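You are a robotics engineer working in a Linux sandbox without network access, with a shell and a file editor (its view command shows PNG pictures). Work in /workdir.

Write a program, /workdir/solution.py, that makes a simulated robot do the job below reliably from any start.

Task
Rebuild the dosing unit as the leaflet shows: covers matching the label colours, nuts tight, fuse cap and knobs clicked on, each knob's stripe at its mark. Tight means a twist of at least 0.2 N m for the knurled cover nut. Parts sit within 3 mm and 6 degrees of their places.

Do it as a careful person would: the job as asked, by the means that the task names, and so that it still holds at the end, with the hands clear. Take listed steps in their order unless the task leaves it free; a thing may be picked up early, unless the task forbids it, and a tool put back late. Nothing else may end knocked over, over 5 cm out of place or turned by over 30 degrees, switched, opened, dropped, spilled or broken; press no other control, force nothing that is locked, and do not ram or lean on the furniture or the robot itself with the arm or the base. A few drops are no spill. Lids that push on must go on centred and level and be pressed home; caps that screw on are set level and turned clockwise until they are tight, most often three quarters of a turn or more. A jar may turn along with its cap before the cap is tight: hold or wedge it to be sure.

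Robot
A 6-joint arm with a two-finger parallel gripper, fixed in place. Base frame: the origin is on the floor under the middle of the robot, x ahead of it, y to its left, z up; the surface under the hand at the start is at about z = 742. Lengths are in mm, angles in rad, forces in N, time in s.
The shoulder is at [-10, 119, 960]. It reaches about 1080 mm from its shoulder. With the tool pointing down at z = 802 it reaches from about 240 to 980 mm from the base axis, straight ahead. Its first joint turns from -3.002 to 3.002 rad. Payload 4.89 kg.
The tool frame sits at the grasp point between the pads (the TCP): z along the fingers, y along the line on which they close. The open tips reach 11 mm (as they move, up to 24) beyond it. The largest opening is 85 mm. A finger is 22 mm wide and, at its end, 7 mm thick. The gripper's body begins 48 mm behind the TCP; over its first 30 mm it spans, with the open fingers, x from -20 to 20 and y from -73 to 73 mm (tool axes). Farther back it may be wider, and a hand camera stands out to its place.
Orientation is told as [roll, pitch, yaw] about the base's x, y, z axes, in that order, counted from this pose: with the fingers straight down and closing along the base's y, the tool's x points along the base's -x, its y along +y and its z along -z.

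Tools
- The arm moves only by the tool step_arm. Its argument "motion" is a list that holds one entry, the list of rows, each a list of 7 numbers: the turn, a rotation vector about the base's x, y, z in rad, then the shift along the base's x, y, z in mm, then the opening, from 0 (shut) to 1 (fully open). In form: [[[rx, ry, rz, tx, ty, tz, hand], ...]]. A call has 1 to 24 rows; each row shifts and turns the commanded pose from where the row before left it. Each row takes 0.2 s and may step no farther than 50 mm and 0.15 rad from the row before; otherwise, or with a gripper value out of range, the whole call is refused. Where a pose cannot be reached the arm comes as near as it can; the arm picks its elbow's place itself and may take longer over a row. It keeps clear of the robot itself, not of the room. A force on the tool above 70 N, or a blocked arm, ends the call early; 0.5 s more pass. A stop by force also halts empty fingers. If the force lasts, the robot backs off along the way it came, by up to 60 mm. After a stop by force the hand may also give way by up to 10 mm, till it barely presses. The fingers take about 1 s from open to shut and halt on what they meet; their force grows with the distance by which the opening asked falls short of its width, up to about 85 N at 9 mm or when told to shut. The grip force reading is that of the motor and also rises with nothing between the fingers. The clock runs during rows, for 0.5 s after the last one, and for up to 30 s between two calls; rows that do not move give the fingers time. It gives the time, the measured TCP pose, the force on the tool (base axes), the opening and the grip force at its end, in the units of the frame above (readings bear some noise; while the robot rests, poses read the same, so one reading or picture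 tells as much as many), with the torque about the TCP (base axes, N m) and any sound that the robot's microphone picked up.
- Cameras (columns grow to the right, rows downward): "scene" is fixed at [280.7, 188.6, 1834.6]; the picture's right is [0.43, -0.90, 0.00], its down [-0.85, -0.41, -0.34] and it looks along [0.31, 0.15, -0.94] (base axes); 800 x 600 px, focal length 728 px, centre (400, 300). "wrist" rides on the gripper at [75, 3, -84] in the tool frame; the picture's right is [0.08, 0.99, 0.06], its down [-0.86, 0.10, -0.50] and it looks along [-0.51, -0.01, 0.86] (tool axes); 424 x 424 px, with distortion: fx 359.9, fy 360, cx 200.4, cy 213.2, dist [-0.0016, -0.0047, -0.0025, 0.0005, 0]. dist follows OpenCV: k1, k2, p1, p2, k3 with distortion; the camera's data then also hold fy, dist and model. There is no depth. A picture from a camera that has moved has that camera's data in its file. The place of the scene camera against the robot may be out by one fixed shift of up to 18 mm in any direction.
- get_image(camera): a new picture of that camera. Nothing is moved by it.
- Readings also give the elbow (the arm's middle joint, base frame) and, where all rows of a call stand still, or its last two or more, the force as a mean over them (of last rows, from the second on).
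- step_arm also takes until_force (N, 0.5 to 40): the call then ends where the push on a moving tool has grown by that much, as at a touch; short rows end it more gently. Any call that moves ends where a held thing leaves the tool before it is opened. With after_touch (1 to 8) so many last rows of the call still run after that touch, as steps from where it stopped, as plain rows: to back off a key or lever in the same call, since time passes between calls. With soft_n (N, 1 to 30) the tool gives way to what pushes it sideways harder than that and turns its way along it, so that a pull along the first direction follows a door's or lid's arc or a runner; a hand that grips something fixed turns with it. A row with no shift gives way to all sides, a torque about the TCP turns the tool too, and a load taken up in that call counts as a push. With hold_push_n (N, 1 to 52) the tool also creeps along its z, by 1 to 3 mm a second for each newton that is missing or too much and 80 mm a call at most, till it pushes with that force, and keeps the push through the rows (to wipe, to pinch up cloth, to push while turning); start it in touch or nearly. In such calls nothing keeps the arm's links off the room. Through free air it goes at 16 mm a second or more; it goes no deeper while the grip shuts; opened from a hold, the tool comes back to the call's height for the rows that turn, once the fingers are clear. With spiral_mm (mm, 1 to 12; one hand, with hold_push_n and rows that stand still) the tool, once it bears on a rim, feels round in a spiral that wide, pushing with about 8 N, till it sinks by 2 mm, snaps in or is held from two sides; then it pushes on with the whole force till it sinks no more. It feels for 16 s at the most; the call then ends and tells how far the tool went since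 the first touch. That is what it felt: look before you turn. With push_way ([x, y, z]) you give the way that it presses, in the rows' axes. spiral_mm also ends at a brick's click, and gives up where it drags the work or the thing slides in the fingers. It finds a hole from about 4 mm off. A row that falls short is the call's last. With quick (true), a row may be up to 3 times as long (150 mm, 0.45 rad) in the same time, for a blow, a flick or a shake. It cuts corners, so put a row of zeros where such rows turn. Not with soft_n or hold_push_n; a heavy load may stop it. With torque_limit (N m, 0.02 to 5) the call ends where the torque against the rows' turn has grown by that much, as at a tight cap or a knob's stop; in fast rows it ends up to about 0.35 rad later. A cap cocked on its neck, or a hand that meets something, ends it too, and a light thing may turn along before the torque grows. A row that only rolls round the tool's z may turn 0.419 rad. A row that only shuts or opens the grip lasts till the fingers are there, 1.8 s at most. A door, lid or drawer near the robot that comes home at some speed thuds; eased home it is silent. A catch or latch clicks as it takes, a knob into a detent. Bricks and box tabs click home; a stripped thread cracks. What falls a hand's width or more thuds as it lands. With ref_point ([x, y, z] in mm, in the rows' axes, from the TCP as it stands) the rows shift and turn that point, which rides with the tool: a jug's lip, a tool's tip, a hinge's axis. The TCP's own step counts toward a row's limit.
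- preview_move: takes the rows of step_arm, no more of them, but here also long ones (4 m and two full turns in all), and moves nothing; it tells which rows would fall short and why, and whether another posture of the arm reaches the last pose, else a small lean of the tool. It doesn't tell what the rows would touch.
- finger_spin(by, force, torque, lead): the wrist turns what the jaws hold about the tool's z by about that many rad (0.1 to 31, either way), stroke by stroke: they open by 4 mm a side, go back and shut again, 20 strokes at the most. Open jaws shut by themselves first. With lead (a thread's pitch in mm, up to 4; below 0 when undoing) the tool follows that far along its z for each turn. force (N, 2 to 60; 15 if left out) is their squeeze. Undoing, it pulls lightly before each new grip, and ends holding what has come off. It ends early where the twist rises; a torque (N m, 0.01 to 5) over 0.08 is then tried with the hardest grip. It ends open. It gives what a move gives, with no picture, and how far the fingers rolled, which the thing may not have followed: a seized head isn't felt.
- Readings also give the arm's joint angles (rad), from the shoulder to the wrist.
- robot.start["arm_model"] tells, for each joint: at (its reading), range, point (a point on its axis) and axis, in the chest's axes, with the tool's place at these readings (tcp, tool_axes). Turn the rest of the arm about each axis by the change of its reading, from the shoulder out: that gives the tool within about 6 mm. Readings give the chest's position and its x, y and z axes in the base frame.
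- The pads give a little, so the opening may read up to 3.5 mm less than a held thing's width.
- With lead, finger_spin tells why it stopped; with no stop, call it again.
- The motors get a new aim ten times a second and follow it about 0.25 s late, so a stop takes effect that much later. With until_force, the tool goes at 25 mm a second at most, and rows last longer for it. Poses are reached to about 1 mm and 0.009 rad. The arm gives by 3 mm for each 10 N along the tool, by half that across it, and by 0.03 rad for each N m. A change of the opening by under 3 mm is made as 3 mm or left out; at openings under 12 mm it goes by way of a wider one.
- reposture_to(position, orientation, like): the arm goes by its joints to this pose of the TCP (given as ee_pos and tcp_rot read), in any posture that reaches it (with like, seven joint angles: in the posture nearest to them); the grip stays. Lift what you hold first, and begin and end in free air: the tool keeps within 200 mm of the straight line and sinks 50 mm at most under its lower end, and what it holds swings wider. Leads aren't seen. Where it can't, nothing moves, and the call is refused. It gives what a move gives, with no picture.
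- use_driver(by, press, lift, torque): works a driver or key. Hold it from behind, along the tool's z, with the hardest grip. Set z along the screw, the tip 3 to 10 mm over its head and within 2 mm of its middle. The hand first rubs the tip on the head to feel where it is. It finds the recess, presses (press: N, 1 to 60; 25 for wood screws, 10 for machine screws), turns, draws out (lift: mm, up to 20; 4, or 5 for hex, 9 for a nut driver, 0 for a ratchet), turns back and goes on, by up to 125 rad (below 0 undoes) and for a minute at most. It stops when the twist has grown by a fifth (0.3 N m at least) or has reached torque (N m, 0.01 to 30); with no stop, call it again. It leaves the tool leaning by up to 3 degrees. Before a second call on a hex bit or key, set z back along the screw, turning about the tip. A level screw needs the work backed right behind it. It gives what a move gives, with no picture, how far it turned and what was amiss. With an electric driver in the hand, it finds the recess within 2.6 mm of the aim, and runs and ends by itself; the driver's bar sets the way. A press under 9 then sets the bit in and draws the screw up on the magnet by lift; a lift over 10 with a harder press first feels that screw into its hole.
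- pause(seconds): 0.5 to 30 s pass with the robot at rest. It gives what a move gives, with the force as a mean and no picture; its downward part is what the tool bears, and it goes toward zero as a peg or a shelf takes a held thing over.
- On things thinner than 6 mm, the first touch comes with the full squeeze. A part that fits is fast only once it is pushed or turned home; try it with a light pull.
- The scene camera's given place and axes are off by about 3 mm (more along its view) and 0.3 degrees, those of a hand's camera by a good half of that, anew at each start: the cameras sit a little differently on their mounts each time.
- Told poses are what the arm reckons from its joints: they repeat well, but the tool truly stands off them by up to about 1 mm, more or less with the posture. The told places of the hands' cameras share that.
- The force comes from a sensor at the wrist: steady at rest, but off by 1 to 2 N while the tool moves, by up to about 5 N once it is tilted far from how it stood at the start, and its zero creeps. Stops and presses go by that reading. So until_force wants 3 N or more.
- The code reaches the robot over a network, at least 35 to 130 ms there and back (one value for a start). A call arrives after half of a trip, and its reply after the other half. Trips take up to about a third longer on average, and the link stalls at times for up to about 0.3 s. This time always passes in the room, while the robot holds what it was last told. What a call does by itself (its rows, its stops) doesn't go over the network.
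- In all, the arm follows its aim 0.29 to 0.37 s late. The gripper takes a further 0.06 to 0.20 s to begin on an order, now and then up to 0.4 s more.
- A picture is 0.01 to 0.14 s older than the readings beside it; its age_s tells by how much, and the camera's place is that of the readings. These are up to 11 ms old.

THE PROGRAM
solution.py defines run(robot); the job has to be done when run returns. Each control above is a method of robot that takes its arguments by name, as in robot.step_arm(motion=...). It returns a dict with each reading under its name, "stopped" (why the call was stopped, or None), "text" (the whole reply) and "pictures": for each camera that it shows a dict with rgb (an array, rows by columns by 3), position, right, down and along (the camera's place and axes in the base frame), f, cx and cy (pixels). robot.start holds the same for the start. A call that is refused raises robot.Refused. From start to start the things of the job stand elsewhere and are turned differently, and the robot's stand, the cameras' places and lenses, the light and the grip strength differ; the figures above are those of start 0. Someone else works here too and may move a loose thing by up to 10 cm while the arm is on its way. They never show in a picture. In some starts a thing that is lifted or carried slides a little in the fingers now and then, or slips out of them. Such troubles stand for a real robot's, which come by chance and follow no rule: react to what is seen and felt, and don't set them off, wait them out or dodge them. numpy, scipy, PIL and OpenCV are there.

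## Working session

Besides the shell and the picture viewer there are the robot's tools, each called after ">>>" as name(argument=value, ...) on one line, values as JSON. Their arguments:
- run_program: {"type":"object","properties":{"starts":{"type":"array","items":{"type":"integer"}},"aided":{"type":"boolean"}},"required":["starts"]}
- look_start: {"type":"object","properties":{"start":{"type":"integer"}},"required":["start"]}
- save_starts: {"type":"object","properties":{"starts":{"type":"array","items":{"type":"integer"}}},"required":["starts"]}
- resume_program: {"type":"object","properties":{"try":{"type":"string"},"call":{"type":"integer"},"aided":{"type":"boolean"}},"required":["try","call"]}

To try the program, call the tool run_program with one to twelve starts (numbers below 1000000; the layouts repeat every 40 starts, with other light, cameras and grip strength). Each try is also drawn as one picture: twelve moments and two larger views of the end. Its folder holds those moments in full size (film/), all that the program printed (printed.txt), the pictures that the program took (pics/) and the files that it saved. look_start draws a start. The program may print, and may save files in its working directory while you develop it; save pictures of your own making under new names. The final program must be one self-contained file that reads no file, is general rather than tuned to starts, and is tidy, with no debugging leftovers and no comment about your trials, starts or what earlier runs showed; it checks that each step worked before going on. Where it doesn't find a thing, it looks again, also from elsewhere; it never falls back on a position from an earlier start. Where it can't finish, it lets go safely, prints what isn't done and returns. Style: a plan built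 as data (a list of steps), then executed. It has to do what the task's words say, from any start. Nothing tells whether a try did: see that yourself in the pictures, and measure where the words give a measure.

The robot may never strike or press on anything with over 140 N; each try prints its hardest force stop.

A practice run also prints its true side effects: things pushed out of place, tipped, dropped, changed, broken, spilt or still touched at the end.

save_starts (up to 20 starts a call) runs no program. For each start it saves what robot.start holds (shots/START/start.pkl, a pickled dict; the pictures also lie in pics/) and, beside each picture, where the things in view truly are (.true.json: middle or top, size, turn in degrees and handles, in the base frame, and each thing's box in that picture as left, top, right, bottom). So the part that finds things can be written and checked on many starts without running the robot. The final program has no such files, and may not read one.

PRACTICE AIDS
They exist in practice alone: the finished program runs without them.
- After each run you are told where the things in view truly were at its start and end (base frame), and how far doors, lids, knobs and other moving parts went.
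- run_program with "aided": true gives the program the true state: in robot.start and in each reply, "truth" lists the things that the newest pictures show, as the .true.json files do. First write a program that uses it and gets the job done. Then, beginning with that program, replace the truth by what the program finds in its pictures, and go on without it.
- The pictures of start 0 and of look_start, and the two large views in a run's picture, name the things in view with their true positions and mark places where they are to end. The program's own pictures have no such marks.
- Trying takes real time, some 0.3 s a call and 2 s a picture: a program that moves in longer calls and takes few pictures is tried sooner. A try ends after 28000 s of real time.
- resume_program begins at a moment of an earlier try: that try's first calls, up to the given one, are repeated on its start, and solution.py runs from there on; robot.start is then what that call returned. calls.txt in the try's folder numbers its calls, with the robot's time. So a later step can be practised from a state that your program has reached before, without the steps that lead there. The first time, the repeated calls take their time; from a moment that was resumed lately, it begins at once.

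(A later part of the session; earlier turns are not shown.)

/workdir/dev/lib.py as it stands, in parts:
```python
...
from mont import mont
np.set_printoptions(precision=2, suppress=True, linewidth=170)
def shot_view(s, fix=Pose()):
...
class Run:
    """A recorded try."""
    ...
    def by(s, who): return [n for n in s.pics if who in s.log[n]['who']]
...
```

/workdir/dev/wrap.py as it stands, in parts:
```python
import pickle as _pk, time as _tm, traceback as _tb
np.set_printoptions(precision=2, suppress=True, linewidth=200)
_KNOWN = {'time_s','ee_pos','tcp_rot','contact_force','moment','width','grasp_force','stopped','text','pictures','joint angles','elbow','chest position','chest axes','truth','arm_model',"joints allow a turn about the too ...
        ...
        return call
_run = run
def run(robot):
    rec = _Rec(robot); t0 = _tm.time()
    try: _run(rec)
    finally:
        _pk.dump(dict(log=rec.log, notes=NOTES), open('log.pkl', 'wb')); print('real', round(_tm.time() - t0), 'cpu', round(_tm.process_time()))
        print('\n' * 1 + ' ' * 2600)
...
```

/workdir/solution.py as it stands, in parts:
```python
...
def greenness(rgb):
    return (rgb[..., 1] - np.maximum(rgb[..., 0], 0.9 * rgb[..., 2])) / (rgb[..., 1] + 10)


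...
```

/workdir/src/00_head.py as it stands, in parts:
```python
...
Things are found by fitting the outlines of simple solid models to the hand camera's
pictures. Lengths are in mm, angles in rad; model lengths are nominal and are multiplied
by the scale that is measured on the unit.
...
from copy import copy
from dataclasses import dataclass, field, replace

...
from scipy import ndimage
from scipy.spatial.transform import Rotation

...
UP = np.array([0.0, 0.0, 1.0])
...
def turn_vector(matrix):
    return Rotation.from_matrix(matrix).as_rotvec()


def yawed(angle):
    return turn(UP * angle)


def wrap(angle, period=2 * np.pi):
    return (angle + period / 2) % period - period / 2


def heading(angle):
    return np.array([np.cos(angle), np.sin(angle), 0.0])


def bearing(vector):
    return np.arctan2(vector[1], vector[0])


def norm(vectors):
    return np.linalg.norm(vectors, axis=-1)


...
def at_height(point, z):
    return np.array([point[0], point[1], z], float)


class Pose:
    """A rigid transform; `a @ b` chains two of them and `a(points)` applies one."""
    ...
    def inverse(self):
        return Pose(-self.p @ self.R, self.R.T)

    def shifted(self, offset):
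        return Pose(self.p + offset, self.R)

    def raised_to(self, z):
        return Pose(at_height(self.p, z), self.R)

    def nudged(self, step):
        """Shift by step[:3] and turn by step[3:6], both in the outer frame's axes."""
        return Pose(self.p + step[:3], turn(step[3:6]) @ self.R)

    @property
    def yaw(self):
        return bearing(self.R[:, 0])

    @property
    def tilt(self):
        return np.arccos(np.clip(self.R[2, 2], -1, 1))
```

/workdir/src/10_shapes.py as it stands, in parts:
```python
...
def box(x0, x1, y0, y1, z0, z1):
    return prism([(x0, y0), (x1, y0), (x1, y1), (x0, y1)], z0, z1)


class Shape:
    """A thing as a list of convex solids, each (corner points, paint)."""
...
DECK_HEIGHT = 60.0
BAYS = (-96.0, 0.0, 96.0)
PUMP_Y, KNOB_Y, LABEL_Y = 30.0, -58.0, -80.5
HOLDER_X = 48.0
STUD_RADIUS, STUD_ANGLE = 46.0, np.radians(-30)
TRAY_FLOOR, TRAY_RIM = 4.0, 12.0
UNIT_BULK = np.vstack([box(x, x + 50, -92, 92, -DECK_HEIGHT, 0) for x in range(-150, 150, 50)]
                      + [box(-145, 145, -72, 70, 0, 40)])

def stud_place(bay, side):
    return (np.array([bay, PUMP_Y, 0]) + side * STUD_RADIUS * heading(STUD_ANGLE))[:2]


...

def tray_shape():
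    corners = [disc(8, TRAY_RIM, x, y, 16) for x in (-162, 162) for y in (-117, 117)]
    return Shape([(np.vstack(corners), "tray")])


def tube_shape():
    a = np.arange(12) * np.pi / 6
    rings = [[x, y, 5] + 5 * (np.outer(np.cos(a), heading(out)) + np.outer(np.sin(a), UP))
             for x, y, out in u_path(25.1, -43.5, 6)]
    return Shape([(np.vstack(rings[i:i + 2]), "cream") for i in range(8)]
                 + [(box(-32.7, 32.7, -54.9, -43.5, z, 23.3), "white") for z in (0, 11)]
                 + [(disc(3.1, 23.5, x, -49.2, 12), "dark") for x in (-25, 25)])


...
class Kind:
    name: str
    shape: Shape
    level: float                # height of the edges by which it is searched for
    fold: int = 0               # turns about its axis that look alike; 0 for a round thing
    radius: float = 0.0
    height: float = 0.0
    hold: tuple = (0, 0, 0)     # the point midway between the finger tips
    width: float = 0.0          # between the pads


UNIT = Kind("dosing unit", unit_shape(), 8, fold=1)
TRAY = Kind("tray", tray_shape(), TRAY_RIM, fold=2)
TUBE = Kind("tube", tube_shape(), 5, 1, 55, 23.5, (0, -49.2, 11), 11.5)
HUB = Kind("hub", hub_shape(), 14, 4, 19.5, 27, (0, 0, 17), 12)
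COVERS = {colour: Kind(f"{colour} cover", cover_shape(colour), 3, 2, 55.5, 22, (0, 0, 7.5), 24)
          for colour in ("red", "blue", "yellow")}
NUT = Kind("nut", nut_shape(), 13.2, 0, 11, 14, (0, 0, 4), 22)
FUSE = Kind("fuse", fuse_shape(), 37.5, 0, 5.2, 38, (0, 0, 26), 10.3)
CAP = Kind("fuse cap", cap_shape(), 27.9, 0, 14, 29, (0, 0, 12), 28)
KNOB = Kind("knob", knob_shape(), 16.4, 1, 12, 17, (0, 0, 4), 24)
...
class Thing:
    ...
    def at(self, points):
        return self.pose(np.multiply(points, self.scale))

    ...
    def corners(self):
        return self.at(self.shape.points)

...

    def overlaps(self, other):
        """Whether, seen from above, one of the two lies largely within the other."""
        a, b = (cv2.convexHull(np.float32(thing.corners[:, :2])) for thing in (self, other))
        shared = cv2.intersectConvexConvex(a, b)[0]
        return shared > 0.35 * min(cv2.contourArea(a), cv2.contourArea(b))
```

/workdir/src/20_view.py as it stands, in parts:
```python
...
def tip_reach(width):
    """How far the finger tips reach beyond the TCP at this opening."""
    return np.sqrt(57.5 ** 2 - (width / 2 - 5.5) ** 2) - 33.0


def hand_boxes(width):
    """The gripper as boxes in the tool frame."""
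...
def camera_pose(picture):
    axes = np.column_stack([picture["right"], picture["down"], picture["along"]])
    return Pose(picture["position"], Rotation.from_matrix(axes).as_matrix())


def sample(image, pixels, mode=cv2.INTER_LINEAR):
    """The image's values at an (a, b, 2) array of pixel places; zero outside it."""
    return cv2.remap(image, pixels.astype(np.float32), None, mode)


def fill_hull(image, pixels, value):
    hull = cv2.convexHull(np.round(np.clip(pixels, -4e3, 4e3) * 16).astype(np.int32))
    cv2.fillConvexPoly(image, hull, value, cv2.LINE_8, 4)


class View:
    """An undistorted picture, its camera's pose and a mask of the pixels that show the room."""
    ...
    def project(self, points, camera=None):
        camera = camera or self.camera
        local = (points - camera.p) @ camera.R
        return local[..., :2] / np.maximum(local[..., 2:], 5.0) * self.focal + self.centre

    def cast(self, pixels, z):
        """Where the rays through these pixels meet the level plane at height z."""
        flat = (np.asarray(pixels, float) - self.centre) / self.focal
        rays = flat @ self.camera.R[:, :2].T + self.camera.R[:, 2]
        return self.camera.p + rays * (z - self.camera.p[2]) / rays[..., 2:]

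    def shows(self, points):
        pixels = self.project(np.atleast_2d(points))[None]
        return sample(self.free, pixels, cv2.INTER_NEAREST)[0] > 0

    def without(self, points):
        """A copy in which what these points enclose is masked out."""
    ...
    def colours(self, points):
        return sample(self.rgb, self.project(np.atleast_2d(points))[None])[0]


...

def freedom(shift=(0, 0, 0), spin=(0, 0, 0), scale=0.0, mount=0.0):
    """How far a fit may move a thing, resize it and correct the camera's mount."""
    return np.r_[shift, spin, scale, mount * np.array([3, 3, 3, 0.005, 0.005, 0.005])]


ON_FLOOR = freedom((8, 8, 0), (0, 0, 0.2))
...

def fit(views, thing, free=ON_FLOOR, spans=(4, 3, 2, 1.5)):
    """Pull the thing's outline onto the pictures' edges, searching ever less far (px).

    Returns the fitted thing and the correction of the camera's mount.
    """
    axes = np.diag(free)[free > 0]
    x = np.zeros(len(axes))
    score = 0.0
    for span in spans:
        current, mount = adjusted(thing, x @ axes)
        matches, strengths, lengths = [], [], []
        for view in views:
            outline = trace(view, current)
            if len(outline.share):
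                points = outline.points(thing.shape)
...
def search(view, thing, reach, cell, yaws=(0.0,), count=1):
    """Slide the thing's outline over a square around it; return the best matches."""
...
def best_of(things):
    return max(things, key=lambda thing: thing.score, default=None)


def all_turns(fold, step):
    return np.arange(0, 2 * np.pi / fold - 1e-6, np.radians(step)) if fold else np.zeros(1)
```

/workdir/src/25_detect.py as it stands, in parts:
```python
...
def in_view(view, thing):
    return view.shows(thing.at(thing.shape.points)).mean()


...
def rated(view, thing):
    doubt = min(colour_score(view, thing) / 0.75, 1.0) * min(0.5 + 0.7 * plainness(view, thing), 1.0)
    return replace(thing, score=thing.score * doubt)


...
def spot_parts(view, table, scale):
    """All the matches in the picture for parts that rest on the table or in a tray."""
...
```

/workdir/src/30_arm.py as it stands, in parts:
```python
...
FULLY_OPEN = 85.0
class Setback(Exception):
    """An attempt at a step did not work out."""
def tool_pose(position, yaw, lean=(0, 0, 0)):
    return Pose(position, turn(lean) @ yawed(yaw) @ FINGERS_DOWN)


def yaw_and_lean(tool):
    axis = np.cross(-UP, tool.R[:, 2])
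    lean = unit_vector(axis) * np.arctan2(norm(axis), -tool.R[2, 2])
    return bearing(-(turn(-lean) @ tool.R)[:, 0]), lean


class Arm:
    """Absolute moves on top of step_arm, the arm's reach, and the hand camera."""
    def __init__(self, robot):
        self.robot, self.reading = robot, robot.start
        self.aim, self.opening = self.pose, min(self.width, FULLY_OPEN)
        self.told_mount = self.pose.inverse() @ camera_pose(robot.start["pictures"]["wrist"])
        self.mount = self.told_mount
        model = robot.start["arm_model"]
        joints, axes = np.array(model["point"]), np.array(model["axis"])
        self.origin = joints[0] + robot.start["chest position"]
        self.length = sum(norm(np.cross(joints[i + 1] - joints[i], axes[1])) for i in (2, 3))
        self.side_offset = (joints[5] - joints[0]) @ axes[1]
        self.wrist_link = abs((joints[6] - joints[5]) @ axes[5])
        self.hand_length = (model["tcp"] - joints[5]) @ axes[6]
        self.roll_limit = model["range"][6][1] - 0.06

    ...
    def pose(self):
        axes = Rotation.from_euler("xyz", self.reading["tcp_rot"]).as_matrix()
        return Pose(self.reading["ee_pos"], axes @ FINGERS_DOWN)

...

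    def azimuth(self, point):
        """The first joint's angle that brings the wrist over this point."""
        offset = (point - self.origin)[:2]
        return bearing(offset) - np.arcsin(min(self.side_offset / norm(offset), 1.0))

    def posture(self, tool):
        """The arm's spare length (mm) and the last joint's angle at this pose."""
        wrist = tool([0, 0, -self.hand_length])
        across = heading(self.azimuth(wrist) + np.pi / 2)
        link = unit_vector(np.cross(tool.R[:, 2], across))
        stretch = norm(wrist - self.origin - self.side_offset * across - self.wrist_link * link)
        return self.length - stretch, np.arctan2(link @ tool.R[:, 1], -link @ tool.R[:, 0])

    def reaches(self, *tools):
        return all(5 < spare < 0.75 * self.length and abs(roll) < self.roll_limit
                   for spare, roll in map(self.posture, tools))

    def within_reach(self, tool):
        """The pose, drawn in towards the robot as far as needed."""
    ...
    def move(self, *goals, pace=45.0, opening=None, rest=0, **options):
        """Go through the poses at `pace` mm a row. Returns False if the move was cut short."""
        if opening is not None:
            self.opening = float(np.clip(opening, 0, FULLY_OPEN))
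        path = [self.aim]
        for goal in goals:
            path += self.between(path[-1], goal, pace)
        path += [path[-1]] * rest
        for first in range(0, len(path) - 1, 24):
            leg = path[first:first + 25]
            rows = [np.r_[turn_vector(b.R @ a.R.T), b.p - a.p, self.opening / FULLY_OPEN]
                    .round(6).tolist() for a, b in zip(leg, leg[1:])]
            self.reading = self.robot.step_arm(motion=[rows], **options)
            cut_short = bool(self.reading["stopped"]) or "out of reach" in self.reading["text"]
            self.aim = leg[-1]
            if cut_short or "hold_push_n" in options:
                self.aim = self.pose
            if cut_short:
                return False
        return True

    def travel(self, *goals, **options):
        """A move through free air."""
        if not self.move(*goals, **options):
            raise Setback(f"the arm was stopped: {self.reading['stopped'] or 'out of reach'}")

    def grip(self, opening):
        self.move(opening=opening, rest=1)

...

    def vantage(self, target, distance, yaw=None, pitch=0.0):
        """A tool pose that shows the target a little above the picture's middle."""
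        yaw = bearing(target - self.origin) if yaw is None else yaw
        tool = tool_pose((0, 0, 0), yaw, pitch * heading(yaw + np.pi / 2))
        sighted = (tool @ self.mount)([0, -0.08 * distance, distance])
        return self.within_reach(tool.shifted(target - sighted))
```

```bash
cd /workdir && cat > build.sh <<'E'
#!/bin/bash
# build.sh [extra files...]: join src/*.py and the extras into solution.py; with no extras, lines marked DEV are dropped
cd /workdir; python3 - "$@" <<'PY'
import glob, sys
s='\n\n\n'.join(open(f).read().strip('\n') for f in sorted(glob.glob('src/*.py'))+sys.argv[1:])+'\n'
if len(sys.argv)==1: s=''.join(l for l in s.splitlines(True) if '# DEV' not in l)
open('solution.py','w').write(s)
PY
python3 -m py_compile solution.py
E
python3 - <<'E'
s=open('src/20_view.py').read()
s=s.replace('''def freedom(shift=(0, 0, 0), spin=(0, 0, 0), scale=0.0, mount=0.0):
    """How far a fit may move a thing, resize it and correct the camera's mount."""
    return np.r_[shift, spin, scale, mount * np.array([3, 3, 3, 0.005, 0.005, 0.005])]
''','''def freedom(shift=(0, 0, 0), spin=(0, 0, 0), scale=0.0, mount=0.0, frame=np.eye(3)):
    """How far a fit may move a thing along a frame's axes, resize it and correct the camera's mount."""
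    sizes = np.r_[shift, spin, scale, mount * np.array([3, 3, 3, 0.005, 0.005, 0.005])]
    return (sizes[:, None] * block_diag(frame.T, frame.T, np.eye(7)))[sizes > 0]
''')
s=s.replace("def fit(views, thing, free=ON_FLOOR","def fit(views, thing, axes=ON_FLOOR").replace("    axes = np.diag(free)[free > 0]\n","")
open('src/20_view.py','w').write(s)
s=open('src/00_head.py').read()
s=s.replace("from scipy.spatial","from scipy.linalg import block_diag\nfrom scipy.spatial")
open('src/00_head.py','w').write(s)
s=open('src/10_shapes.py').read()
s=s.replace('''    def overlaps(self''','''    def solids(self):
        return [self.at(points) for points, _ in self.shape.solids]

    def overlaps(self''')
s=s.replace('''TRAY = Kind("tray", tray_shape(), TRAY_RIM, fold=2)\n''','')
a=s.index('def tray_shape'); b=s.index('def tube_shape'); s=s[:a]+s[b:]
s=s.replace('''UNIT_BULK = np.vstack([box(x, x + 50, -92, 92, -DECK_HEIGHT, 0) for x in range(-150, 150, 50)]
                      + [box(-145, 145, -72, 70, 0, 40)])''','''HOUSING = np.vstack([box(x, x + 50, -91, 91, -DECK_HEIGHT, 0) for x in range(-150, 150, 50)])
UNIT_BULK = np.vstack([HOUSING, box(-145, 145, -72, 70, 0, 40)])''')
open('src/10_shapes.py','w').write(s)
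E
cat > src/35_relief.py <<'E'
# ------------------------------------------------------------------------ room for the hand

CAMERA_BOX = box(40, 100, -25, 25, -125, -70)


@lru_cache(maxsize=None)
def hand_points(width):
    lattice = np.stack(np.meshgrid(*[np.linspace(0, 1, 6)] * 3), -1).reshape(-1, 3)
    return np.vstack([part.min(0) + lattice * np.ptp(part, axis=0)
                      for part in hand_boxes(width) + [CAMERA_BOX]])


class Relief:
    """The heights of what stands around a point, on a grid of 1 mm."""

    REACH = 170

    def __init__(self, centre, floor, solids):
        self.corner = at_height(centre - self.REACH, floor)
        self.heights = np.zeros((2 * self.REACH + 1,) * 2, np.float32)
        for points in sorted(solids, key=lambda points: points[:, 2].max()):
            fill_hull(self.heights, (points - self.corner)[:, :2], points[:, 2].max() - floor)

    def with_clutter(self, view, table):
        """Also count every edge in the view: as a tray's rim if green, else as something tall."""
        ticks = np.arange(len(self.heights))
        grid = at_height(self.corner, table + 10) + np.dstack([*np.meshgrid(ticks, ticks), 0 * self.heights])
        pixels = view.project(grid)
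        edges = sample(view.slope * cv2.erode(view.free, np.ones((9, 9), np.uint8)), pixels) > 9
        green = ndimage.maximum_filter(greenness(sample(view.rgb, pixels)), 9) > 0.2
        tops = table + np.where(green, TRAY_RIM + 3, 60) - self.corner[2]
        relief = Relief(self.corner + self.REACH, self.corner[2], [])
        relief.heights = np.maximum(self.heights, edges * tops)
        return relief

    @cached_property
    def gaps(self):
        return np.array([np.minimum(cv2.distanceTransform(np.uint8(self.heights <= z), cv2.DIST_L2, 3), 50)
                         for z in range(int(self.heights.max()) + 2)])

    def clearance(self, tool, width):
        """The least level gap between the hand and anything else."""
        points = tool(hand_points(round(width))) - self.corner
        x, y, z = np.clip(np.round(points).astype(int), 0, np.array(self.gaps.shape[::-1]) - 1).T
        return self.gaps[z, y, x].min() if points[:, 2].min() > 0.5 else 0.0
E
cat > src/40_cell.py <<'E'
# ----------------------------------------------------------------------- what stands where

TABLE_GUESS = 742.0
PLAUSIBLE, CONVINCING = 0.45, 0.6


class Bench:
    """What is known about the table, the unit and the loose parts, and the looks that tell it."""

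    def __init__(self, robot, arm):
        self.arm = arm
        self.table = TABLE_GUESS
        self.unit = None
        self.loose = []
        x, y = np.meshgrid(np.arange(-100, 1250, 10.0), np.arange(-1100, 1200, 10.0))
        self.cells = np.dstack([x, y, np.full(x.shape, self.table)])
        self.radius = norm((self.cells - arm.origin)[..., :2])
        self.green, self.plain, self.seen = np.zeros((3, *x.shape), bool)
        picture = robot.start["pictures"]["scene"]
        self.note_green(View(picture, camera_pose(picture)))

    @property
    def safe_height(self):
        """Nothing that belongs to the job stands higher than this."""
        return self.table + 118

    def look(self, target, distance, yaw=None, pitch=0.0):
        arm = self.arm
        goal = arm.vantage(target, distance, yaw, pitch)
        arm.fly(goal, self.safe_height, opening=None if arm.held else FULLY_OPEN, rest=1)
        return arm.picture()

    def note_green(self, view):
        green = greenness(sample(view.rgb, view.project(self.cells))) > 0.25
        self.green |= ndimage.binary_opening(green, np.ones((3, 3)))

    def spot_unit(self, target):
        """Look at the target from afar and return the best match for the unit."""
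        view = self.arm.past_load(self.arm.view(self.look(target, 400)))
        place = Pose(view.cast(view.centre - [0, 30], target[2]))
        if self.unit:
            patterns, axes = [replace(self.unit, pose=place)], ON_FLOOR
        else:
            patterns = [Thing(UNIT, place, scale, "deck") for scale in (0.95, 1.02)]
            axes = freedom((8, 8, 6), (0, 0, 0.1), 0.04)
        return best_of(fit([view], match, axes, (8, 6, 4, 3, 2, 1.5))[0] for pattern in patterns
                       for match in search(view, pattern, 200, 3.5, all_turns(1, 5), 3))

    def find_unit(self):
        """Look where the unit was or between the trays, then all along the table."""
        deck = self.unit.pose.p[2] if self.unit else self.table + DECK_HEIGHT
        targets = [self.arm.origin + 620 * heading(angle) for angle in (0.45, 0.1, 0.8, -0.25, 1.15)]
        if self.green.any():
            targets.insert(0, (self.cells[self.green].min(0) + self.cells[self.green].max(0)) / 2)
        if self.unit:
            targets.insert(0, self.unit.pose.p)
        for target in targets:
            target = at_height(target, deck)
            for _ in range(3):
                match = self.spot_unit(target)
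                print("unit", match and (match.score, match.pose.p, match.scale))  # DEV
                if not match or match.score < PLAUSIBLE:
                    break
                if norm(match.pose.p - target) < 40 and match.score > 0.68:
                    self.unit = match
                    return
                target = at_height(match.pose.p, deck)
        raise Setback("the dosing unit was not found")

    def calibrate(self):
        """Fit the unit and the hand camera's mount together, from far and near around the unit."""
        arm, pictures = self.arm, []
        ahead = arm.azimuth(self.unit.pose.p)
        for looks, spans in (
                (((380, 1.2, 0.0), (260, 2.4, 0.0), (300, 0.0, 0.45), (260, -2.4, 0.0)),
                 (16, 14, 12, 10, 8, 6, 4, 3, 2)),
                (((180, -1.5, 0.0), (200, 0.0, -0.25), (180, 1.5, 0.0)), (6, 4, 3, 2, 2, 1.5, 1.5))):
            pictures += [self.look(self.unit.pose.p, distance, ahead + roll, pitch)
                         for distance, roll, pitch in looks]
            self.unit, correction = fit([arm.view(picture) for picture in pictures], self.unit,
                                        freedom((8, 8, 8), (0, 0, 0.1), 0.04, 2.0), spans)
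            arm.mount = arm.mount @ correction
            print("calib", self.unit.score, self.unit.pose.p, self.unit.scale, correction.p, turn_vector(correction.R) * 1e3)  # DEV
        if self.unit.score < CONVINCING:
            self.unit, arm.mount = None, arm.told_mount
            raise Setback("the pictures of the dosing unit disagree")
        self.table = self.cells[..., 2] = self.unit.pose.p[2] - DECK_HEIGHT * self.unit.scale
        NOTES.append(("calib", arm.mount.p, arm.mount.R, self.unit.pose.p, self.unit.pose.R, self.unit.scale))  # DEV
        return [arm.view(picture) for picture in pictures]

    def note(self, view):
        """Bring the list of loose parts and the map of the table up to date with a picture."""
        view = view.without(self.unit.at(UNIT_BULK))
        self.note_green(view)
        pixels = view.project(self.cells)
        shown = sample(cv2.erode(view.free, np.ones((25, 25), np.uint8)), pixels, cv2.INTER_NEAREST) > 0
        shown &= norm(self.cells - view.cast(view.centre, self.table)) < 200
        self.seen |= shown
        self.plain[shown] = (sample(cv2.dilate(view.slope, np.ones((15, 15))), pixels) < 9)[shown]
        found = [part for part in spot_parts(view, self.table, self.unit.scale) if part.score > PLAUSIBLE]
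        unseen = [part for part in self.loose if in_view(view, part) < 0.98
                  or norm(part.middle - view.cast(view.centre, self.table)) > 0.55 * view.distance(self.table)]
        self.loose = []
        for part in sorted(found + unseen, key=lambda part: -part.score * part.kind.radius ** 0.5):
            if not any(part.overlaps(other) for other in self.loose):
                self.loose.append(part)
        return [part for part in found if not any(
            part.overlaps(other) and other.kind is not part.kind for other in self.loose)]

    def sweep(self, enough, roll=0.0):
        """Look over the trays and then ever farther around them, until `enough()` holds."""
        for margin, limit in ((20, 1200), (220, 700), (120, 1200), (400, 700)):
            while not (margin > 20 and enough()):
                wanted = ndimage.distance_transform_edt(~self.green) * 10 <= margin
                wanted &= ~self.seen & (self.radius > 180) & (self.radius < limit)
                wanted &= (abs(self.unit.pose.inverse()(self.cells))[..., :2] > (150, 90)).any(-1)
                gain = ndimage.gaussian_filter(wanted.astype(float), 9)
                if gain.max() < 0.05:
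                    break
                best = np.unravel_index(np.argmax(gain * wanted), gain.shape)
                outward = bearing(self.cells[best] - self.arm.origin)
                target = self.cells[best] + heading(outward) * max(340 - self.radius[best], 0)
                self.note(self.arm.view(self.look(target, 330, outward + roll)))
                self.seen |= norm(self.cells - self.cells[best]) < 60

    def candidates(self, kind):
        """The likely parts of this kind; of the clearly seen ones, the nearest comes first."""
        parts = [part for part in self.loose if part.kind is kind and part.score > kind.threshold]
        return sorted(parts, key=lambda part: norm(part.pose.p - self.arm.origin) / 3000
                      - min(part.score - kind.threshold, 0.2))

    def locate(self, kind):
        """Return a part of this kind and the close view that has just confirmed it."""
        rolls = [0.0, 0.0, 1.2, -1.2]
        for _ in range(16):
            while not self.candidates(kind):
                if not rolls:
                    raise Setback(f"no {kind.name} was found")
                self.sweep(lambda: self.candidates(kind), rolls.pop(0))
                if not self.candidates(kind):
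                    self.seen[:] = False
            guess = self.candidates(kind)[0]
            view = self.arm.view(self.look(at_height(guess.middle, self.table + 15), 235))
            self.loose.remove(guess)
            matches = [part for part in self.note(view) if part.kind is kind
                       and part.score > kind.threshold and part.overlaps(guess)]
            print("locate", kind.name, round(guess.score, 2), guess.pose.p, [(round(m.score, 2), m.pose.p) for m in matches])  # DEV
            if matches:
                return best_of(matches), view
            if not self.candidates(kind):
                self.note(self.arm.view(self.look(guess.middle, 350)))
        raise Setback(f"no {kind.name} could be confirmed")

    def relief(self, centre, floor, but=None):
        others = [part for part in self.loose if part.score > part.kind.threshold
                  and not (but and part.overlaps(but))]
        solids = [points for thing in [self.unit, *others] for points in thing.solids()]
        return Relief(centre, floor, solids + [self.unit.at(HOUSING)])

    def free_spot(self, near):
        """An empty place within easy reach, on a tray or on the table between the trays."""
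        hull = cv2.convexHull(np.argwhere(self.green)[:, ::-1].astype(np.int32))
        between = cv2.fillConvexPoly(np.zeros(self.green.shape, np.uint8), hull, 1)
        allowed = (ndimage.distance_transform_edt(between == 0) < 15) & (abs(self.radius - 600) < 200)
        for _ in range(8):
            room = 10 * ndimage.distance_transform_edt(self.plain | ~self.seen)
            room = np.minimum(room, norm((self.cells - self.unit.pose.p)[..., :2]) - 190)
            merit = np.where(allowed, np.minimum(room, 110) - 0.03 * norm(self.cells - near), -np.inf)
            best = np.unravel_index(np.argmax(merit), merit.shape)
            view = self.arm.view(self.look(self.cells[best], 330))
            self.note(view)
            if self.plain[norm(self.cells - self.cells[best]) < 70].all():
                tray = greenness(view.colours(self.cells[best])[0]) > 0.2
                return self.cells[best] + UP * TRAY_FLOOR * tray
        raise Setback("there is no free place to set a part down")
E
cat > src/50_work.py <<'E'
# ---------------------------------------------------------------------------------- grasps

@dataclass(frozen=True)
class Grasp:
    tool: Pose          # in the part's frame
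    width: float
    lean: float

    @property
    def opening(self):
        return min(self.width + 9, FULLY_OPEN)


def grasps(part, leans=(0.0,)):
    """The ways to take a part with the jaws closing level, leaning about the line they close on."""
    kind = part.kind
    if kind is TUBE:
        jaws = [(part.pose.yaw + angle, kind.width) for angle in (0, np.pi)]
        if any(leans):
            jaws += [(part.pose.yaw + angle, BRIDGE_LENGTH) for angle in (-np.pi / 2, np.pi / 2)]
    elif part.upright:
        jaws = [(angle, kind.width) for angle in all_turns(1, 10)]
    else:
        jaws = [(bearing(part.pose.R[:, 2]) + angle, kind.width) for angle in (0, np.pi)]
    tips = part.at(kind.hold)
    if not part.upright:
        tips[2] = max(tips[2] - 7, part.corners[:, 2].min() + 1.8)
    for (yaw, width), lean in product(jaws, leans):
        width *= part.scale
        tool = tool_pose(tips + UP * 12, yaw, lean * heading(yaw + np.pi / 2))
        depth = (12 - 11 * abs(np.sin(lean))) / np.cos(lean) - tip_reach(width)
        yield Grasp(part.pose.inverse() @ tool @ Pose([0, 0, depth]), width, lean)


def alike(kind):
    """The turns about its axis that leave a part as it was."""
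    return [Pose(R=yawed(angle)) for angle in all_turns(1, 360 / (kind.fold or 24))]


# ------------------------------------------------------------------------------ handling

class Fitter:
    def __init__(self, robot):
        self.robot, self.arm = robot, Arm(robot)
        self.bench = Bench(robot, self.arm)

    def seat(self, step):
        unit = self.bench.unit
        return Pose(unit.at(step.seat.p), unit.pose.R @ step.seat.R)

    def merit(self, tool, opening, *reliefs):
        """How well the hand fits at this pose; minus infinity if it cannot get there."""
        if not self.arm.reaches(tool, tool.shifted(45 * UP)):
            return -np.inf
        gaps = [relief.clearance(tool, opening) for relief in reliefs]
        return sum(4 * np.sqrt(min(gap, 9)) for gap in gaps) - 0.4 * self.arm.posture(tool)[1] ** 2

    def choose_grasp(self, part, view, goals, leans=(0.0,)):
        """The best grasp and, of the goal poses, the one to bring the part to with it."""
        bench = self.bench
        known = bench.relief(part.middle, part.corners[:, 2].min() - 0.5, but=part)
        for thing in [part, *bench.loose]:
            for points in thing.solids():
                view = view.without(points)
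        cluttered = known.with_clutter(view.without(bench.unit.at(UNIT_BULK)), bench.table)
        there = bench.relief(goals[0].p, bench.table, but=part)
        options = []
        for grasp in grasps(part, leans):
            merit = self.merit(part.pose @ grasp.tool, grasp.opening, known, cluttered)
            for goal in goals if np.isfinite(merit) else ():
                tool = goal @ grasp.tool
                lean = max(abs(grasp.lean), norm(yaw_and_lean(tool)[1]))
                if lean < 1.1:
                    options.append((merit + self.merit(tool, grasp.opening, there) - 3 * lean, grasp, goal))
        merit, grasp, goal = max(options, key=lambda option: option[0], default=(-np.inf, None, None))
        if np.isfinite(merit): print("grasp", round(merit, 1), "lean", grasp.lean, "gaps", [round(float(r.clearance(t @ grasp.tool, grasp.opening)), 1) for r, t in ((known, part.pose), (cluttered, part.pose), (there, goal))])  # DEV
        return (grasp, goal) if np.isfinite(merit) else None

    def pick(self, part, view, grasp):
        arm, bench = self.arm, self.bench
        bench.loose = [other for other in bench.loose if not other.overlaps(part)] + [part]
        arm.fly(part.pose @ grasp.tool @ Pose([0, 0, -45]), bench.safe_height,
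                opening=max(grasp.opening, 50), rest=1)
        close = arm.view()
        seen = rated(close, fit([close], part, spans=(8, 6, 4, 3, 2))[0])
        print("pregrasp", round(seen.score, 2), seen.pose.p - part.pose.p, np.degrees(wrap(seen.pose.yaw - part.pose.yaw)).round(1))  # DEV
        note("pregrasp", seen)  # DEV
        if seen.score < 0.25:
            raise Setback(f"the {part.kind.name} is no longer where it was")
        tool = seen.pose @ grasp.tool
        arm.travel(tool @ Pose([0, 0, -28]), opening=grasp.opening, pace=10, rest=2)
        if not arm.move(tool, pace=5, until_force=8) and norm(arm.pose.p - tool.p) > 2.5:
            raise Setback(f"the fingers met something beside the {part.kind.name}")
        arm.grip(0)
        if not -4 < arm.width - grasp.width < 2:
            arm.grip(grasp.opening)
            raise Setback(f"the fingers missed the {part.kind.name}")
        bench.loose.remove(part)
        arm.held = replace(seen, pose=arm.pose.inverse() @ seen.pose, ground="unknown")

    def let_go(self):
        self.arm.held = None
        self.arm.grip(self.arm.width + 9)

    def take(self, step):
        """Pick up a part for the step, first standing it up within reach if need be."""
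        arm, bench = self.arm, self.bench
        goals = [self.seat(step) @ spin for spin in alike(step.kind)]
        part, view = bench.locate(step.kind)
        choice = part.upright and self.choose_grasp(part, view, goals)
        if not choice:
            raise Setback("out of reach")
        self.pick(part, view, choice[0])
        return self.seat(step).inverse() @ choice[1]

    def line_up(self, step, spin):
        """Hover over the seat and measure both the seat and the held part; return the seated tool pose."""
        arm, bench = self.arm, self.bench
        tool = self.seat(step) @ spin @ arm.held.pose.inverse()
        arm.fly(tool.shifted(UP * (step.entry + 14)), bench.safe_height, rest=1)
        view = arm.view()
        held = fit([view], arm.load, freedom((3, 1, 0.3), (0, 0, 0.1), frame=view.tool.R), (10, 8, 6, 4, 3, 2))[0]
        h6 = fit([view], held, freedom((3, 1, 3), (0, 0.1, 0.1), frame=view.tool.R), (6, 4, 3, 2))[0]  # DEV
        for h in (held, h6): print("held", round(h.score, 2), (h.pose.p - arm.load.pose.p) @ view.tool.R, np.degrees(turn_vector(h.pose.R @ arm.load.pose.R.T) @ view.tool.R))  # DEV
        arm.held = replace(held, pose=view.tool.inverse() @ held.pose)
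        unit = fit([arm.past_load(view)], bench.unit, freedom((3, 3, 0), (0, 0, 0.01)), (8, 6, 4, 3, 2))[0]
        before = self.seat(step)  # DEV
        bench.unit = unit
        print("unit", round(unit.score, 2), self.seat(step).p - before.p, np.degrees(wrap(self.seat(step).yaw - before.yaw)).round(2))  # DEV
        note("hover", held, unit)  # DEV
        return self.seat(step) @ spin @ arm.held.pose.inverse()

    def insert(self, step, tool):
        arm = self.arm
        arm.travel(tool.shifted(UP * (step.entry + 4)), pace=5, rest=1)
        print("aim error", arm.pose.p - arm.aim.p)  # DEV
        arm.move(tool.shifted(-UP * 4), pace=3, until_force=6)
        print("touch at", arm.pose.p - tool.p)  # DEV
        if arm.pose.p[2] - tool.p[2] > 3 and step.kind is not NUT:
            arm.move(rest=8, hold_push_n=15, spiral_mm=3)
            print("spiral to", arm.pose.p - tool.p, arm.reading["text"][-300:])  # DEV
        for force in (10, 25, 45) if step.kind is not NUT else (8,):
            arm.move(rest=8, hold_push_n=force)
            print("pushed", force, arm.pose.p - tool.p)  # DEV
        arm.move(arm.pose.shifted(UP * 0.5), rest=2)
        print("relaxed", arm.pose.p - tool.p)  # DEV
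        if step.kind is NUT:
            for _ in range(4):
                arm.reading = self.robot.finger_spin(by=20, force=30, torque=0.3, lead=1.0)
                arm.aim = arm.pose
                print("spun", arm.pose.p - tool.p, arm.reading["text"][-400:])  # DEV
                if arm.reading["stopped"]:
                    break
            arm.held, arm.opening = None, arm.width
        else:
            arm.move(arm.aim.shifted(UP * 4), pace=1, until_force=4)
            print("pulled", arm.pose.p - tool.p)  # DEV
            arm.move(tool.shifted(-UP * 4), pace=2, until_force=6)
            self.let_go()

    def check(self, step):
        arm, bench = self.arm, self.bench
        arm.travel(arm.aim.shifted(UP * 30))
        arm.travel(arm.aim.shifted(UP * 30), opening=FULLY_OPEN, rest=3)
        view = arm.view()
        part = Thing(step.kind, self.seat(step), bench.unit.scale)
        seen = fit([view], part, freedom((3, 3, 0), (0, 0, 0.1)), (8, 6, 4, 3, 2))[0]
        print("check", round(seen.score, 2), seen.pose.p - part.pose.p, np.degrees(wrap(seen.pose.yaw - part.pose.yaw)).round(1))  # DEV
        note("check", seen)  # DEV
        solids = [(step.seat(points), paint) for points, paint in step.kind.shape.solids]
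        bench.unit = replace(bench.unit, shape=Shape(bench.unit.shape.solids + solids))

    def perform(self, step):
        print("=====", step.kind.name, step.seat.p)  # DEV
        spin = self.take(step)
        self.insert(step, self.line_up(step, spin))
        self.check(step)
E
cat > src/60_plan.py <<'E'
# ------------------------------------------------------------------------------------ plan

@dataclass(frozen=True)
class Step:
    kind: Kind
    seat: Pose          # in the unit's frame
    entry: float        # this far above its seat the part first meets the unit


def make_plan(colours):
    """The leaflet's steps, given the label colour of each bay."""
    return [
        *(Step(TUBE, Pose([bay, PUMP_Y, 0]), 16) for bay in BAYS),
        *(Step(HUB, Pose([bay, PUMP_Y, 0]), 12) for bay in BAYS),
        *(Step(COVERS[colour], Pose([bay, PUMP_Y, 16], yawed(STUD_ANGLE)), 16)
          for bay, colour in zip(BAYS, colours)),
        *(Step(NUT, Pose([*stud_place(bay, side), 21]), 11) for bay in BAYS for side in (-1, 1)),
        Step(FUSE, Pose([HOLDER_X, KNOB_Y, 2]), 21),
        Step(CAP, Pose([HOLDER_X, KNOB_Y, 14]), 26),
        *(Step(KNOB, Pose([bay, KNOB_Y, 0]), 10) for bay in BAYS),
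    ]


def run(robot):
    fitter = Fitter(robot)
    fitter.bench.find_unit()
    fitter.bench.calibrate()
    plan = make_plan(("red", "blue", "yellow"))
    for step in [plan[i] for i in (1, 4, 7, 11, 15, 16, 18)]:
        try:
            fitter.perform(step)
        except Setback as setback:
            print("FAILED", setback)
            fitter.let_go()
E
python3 - <<'E'
s=open('src/30_arm.py').read()
s=s.replace('''        self.mount = self.told_mount
''','''        self.mount = self.told_mount
        self.held = None        # the part between the fingers, posed in the tool frame
''')
s=s.replace('''    def azimuth(self''','''    @property
    def load(self):
        """The held part, posed in the room."""
        return replace(self.held, pose=self.pose @ self.held.pose)

    def azimuth(self''')
s=s.replace('''    def grip(self''','''    def fly(self, goal, height, **options):
        """Travel to the goal, keeping the hand and its load above this height on the way."""
        points = np.vstack(hand_boxes(20) + [CAMERA_BOX] + ([self.held.corners] if self.held else []))
        over = [self.within_reach(tool.shifted(UP * max(height - tool(points)[:, 2].min(), 0)))
                for tool in (self.aim, goal)]
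        if options.get("opening") is not None and over[0].p[2] > self.aim.p[2] + 30:
            self.travel(over[0])
        self.travel(*over, goal, **options)

    def grip(self''')
s=s.replace('''    def vantage(self''','''    def past_load(self, view):
        """The view with the held part masked out."""
        for points in self.load.solids() if self.held else ():
            view = view.without(points)
        return view

    def vantage(self''')
open('src/30_arm.py','w').write(s)
s=open('src/20_view.py').read()
s=s.replace('''    def shows(self''','''    def distance(self, z):
        return norm(self.cast(self.centre, z) - self.camera.p)

    def shows(self''')
open('src/20_view.py','w').write(s)
s=open('src/00_head.py').read()
s=s.replace("from dataclasses import dataclass, field, replace","from dataclasses import dataclass, replace\nfrom functools import cached_property, lru_cache\nfrom itertools import product")
open('src/00_head.py','w').write(s)
s=open('src/10_shapes.py').read()
s=s.replace('''    width: float = 0.0          # between the pads
''','''    width: float = 0.0          # between the pads
    threshold: float = 0.6      # the score from which a match is believed
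''')
s=s.replace("(0, 0, 17), 12)","(0, 0, 17), 12, 0.45)").replace("(0, 0, 7.5), 24)","(0, 0, 7.5), 24, 0.45)").replace("(0, 0, 26), 10.3)","(0, 0, 26), 10.3, 0.65)")
s=s.replace("TRAY_FLOOR, TRAY_RIM = 4.0, 12.0\n","TRAY_FLOOR, TRAY_RIM = 4.0, 12.0\nBRIDGE_LENGTH = 65.4\n")
open('src/10_shapes.py','w').write(s)
s=open('dev/wrap.py').read()
s=s.replace("_run = run","""NOTES = []; _R = []
def note(tag, *things): NOTES.append((tag, _R[0].n, [(t.kind.name, t.pose.p, t.pose.R, t.scale, t.ground, t.score, t.shape.solids if t.kind is UNIT else None) for t in things]))
_run = run""").replace("t0 = _tm.time()","t0 = _tm.time(); _R[:] = [rec]")
s=s.replace("np.set_printoptions(precision=2, suppress=True, linewidth=200)","np.set_printoptions(precision=2, suppress=True, linewidth=200, legacy='1.25')")
open('dev/wrap.py','w').write(s)
s=open('dev/lib.py').read()
s+='''KINDS = {k.name: k for k in (UNIT, TUBE, HUB, *COVERS.values(), NUT, FUSE, CAP, KNOB)}
def noted(r, tag): return [(n[1], [Thing(KINDS[k], Pose(p, R), s, g, sc, Shape(so) if so else None) for k, p, R, s, g, sc, so in n[2]]) for n in r.notes if n[0] == tag]
NOTES = []
def note(*a): pass
'''
s=s.replace("linewidth=170)","linewidth=170, legacy='1.25')")
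open('dev/lib.py','w').write(s)
E
./build.sh dev/wrap.py && cat > dev/t.py <<'E'
from lib import *
import time
r=Run('runs/007_start2'); F=Fitter(r); b=F.bench; F.arm.mount=r.arm.mount; b.unit=r.unit; b.table=r.table
for n in r.by('sweep')[:6]: b.note(r.view(n))
for st in make_plan(("red","blue","yellow"))[::3]:
    t0=time.time(); p=b.candidates(st.kind)[0]; v=max((r.view(n) for n in r.by('sweep')),key=lambda v:in_view(v,p)-norm(v.camera.p-p.pose.p)/1000)
    c=F.choose_grasp(p,v,[F.seat(st)@s for s in alike(st.kind)]); print(st.kind.name,p.pose.p,time.time()-t0)
E
python3 dev/t.py
```

```text
grasp 31.7 lean 0.0 gaps [50.0, 4.2, 18.0]
tube [715.18  63.03 749.11] 0.6406946182250977
grasp 35.9 lean 0.0 gaps [10.1, 10.1, 15.1]
hub [815.9  -64.63 749.11] 0.5542886257171631
red cover [662.82 729.63 749.11] 0.3344893455505371
grasp 35.9 lean 0.0 gaps [11.0, 11.0, 12.3]
nut [536.21  81.42 745.11] 0.8024461269378662
grasp 35.9 lean 0.0 gaps [11.0, 11.0, 11.9]
nut [536.21  81.42 745.11] 0.8899877071380615
grasp 36.0 lean 0.0 gaps [50.0, 50.0, 39.4]
fuse [634.48 -85.89 749.11] 0.7166774272918701
grasp 31.5 lean 0.0 gaps [19.2, 19.2, 5.2]
knob [682.03 -49.02 749.11] 0.48168468475341797
```

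>>> run_program(starts=[0], aided=true)

```text
start 0: the program ran to its end; ended at 541 s after 166 calls; force stops 0; side effects: none; picture: runs/008_start0/film.png
truly, at the start (base frame, mm): white dosing unit middle [569.0, 346.0, 787.0], turned 67.0 degrees; cream squeeze tube middle [781.0, 129.0, 756.0], turned 43.0 degrees; orange roller hub middle [569.0, 561.0, 759.0], turned -30.0 degrees; red pump cover middle [692.0, 624.0, 757.0], turned 149.0 degrees; cream squeeze tube middle [566.0, 635.0, 757.0], turned -162.0 degrees; orange roller hub middle [451.0, 752.0, 759.0], turned -56.0 degrees; blue pump cover middle [585.0, 759.0, 757.0], turned 27.0 degrees; cream squeeze tube middle [710.0, 78.0, 756.0], turned -73.0 degrees; orange roller hub middle [834.0, 32.0, 759.0], turned 54.0 degrees; yellow pump cover middle [683.0, 733.0, 757.0], turned -120.0 degrees; ceramic fuse middle [548.0, -94.0, 760.0], turned 4.0 degrees; knurled cover nut middle [478.0, 677.0, 753.0], turned -57.0 degrees; knurled cover nut middle [473.0, 617.0, 753.0], turned -80.0 degrees; black speed knob middle [738.0, 12.0, 754.0], turned -103.0 degrees; knurled cover nut middle [482.0, 576.0, 753.0], turned -21.0 degrees; knurled cover nut middle [566.0, 98.0, 753.0], turned 152.0 degrees
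truly, at the end (base frame, mm): white dosing unit middle [569.0, 346.0, 787.0], turned 67.0 degrees; cream squeeze tube middle [781.0, 129.0, 756.0], turned 43.0 degrees; orange roller hub middle [569.0, 561.0, 759.0], turned -30.0 degrees; red pump cover middle [692.0, 624.0, 757.0], turned 149.0 degrees; cream squeeze tube middle [566.0, 635.0, 757.0], turned -162.0 degrees; orange roller hub middle [541.0, 358.0, 813.0], turned -113.0 degrees; blue pump cover middle [585.0, 759.0, 757.0], turned 27.0 degrees; cream squeeze tube middle [551.0, 354.0, 811.0], turned 68.0 degrees; orange roller hub middle [834.0, 32.0, 759.0], turned 54.0 degrees; yellow pump cover middle [683.0, 733.0, 757.0], turned -120.0 degrees; knurled cover nut middle [478.0, 677.0, 753.0], turned -57.0 degrees; knurled cover nut middle [473.0, 617.0, 753.0], turned -80.0 degrees; black speed knob middle [738.0, 12.0, 754.0], turned -103.0 degrees; knurled cover nut middle [482.0, 576.0, 753.0], turned -21.0 degrees; knurled cover nut middle [505.0, 331.0, 827.0], turned 136.0 degrees; black speed knob middle [717.0, -25.0, 754.0], turned 52.0 degrees
```

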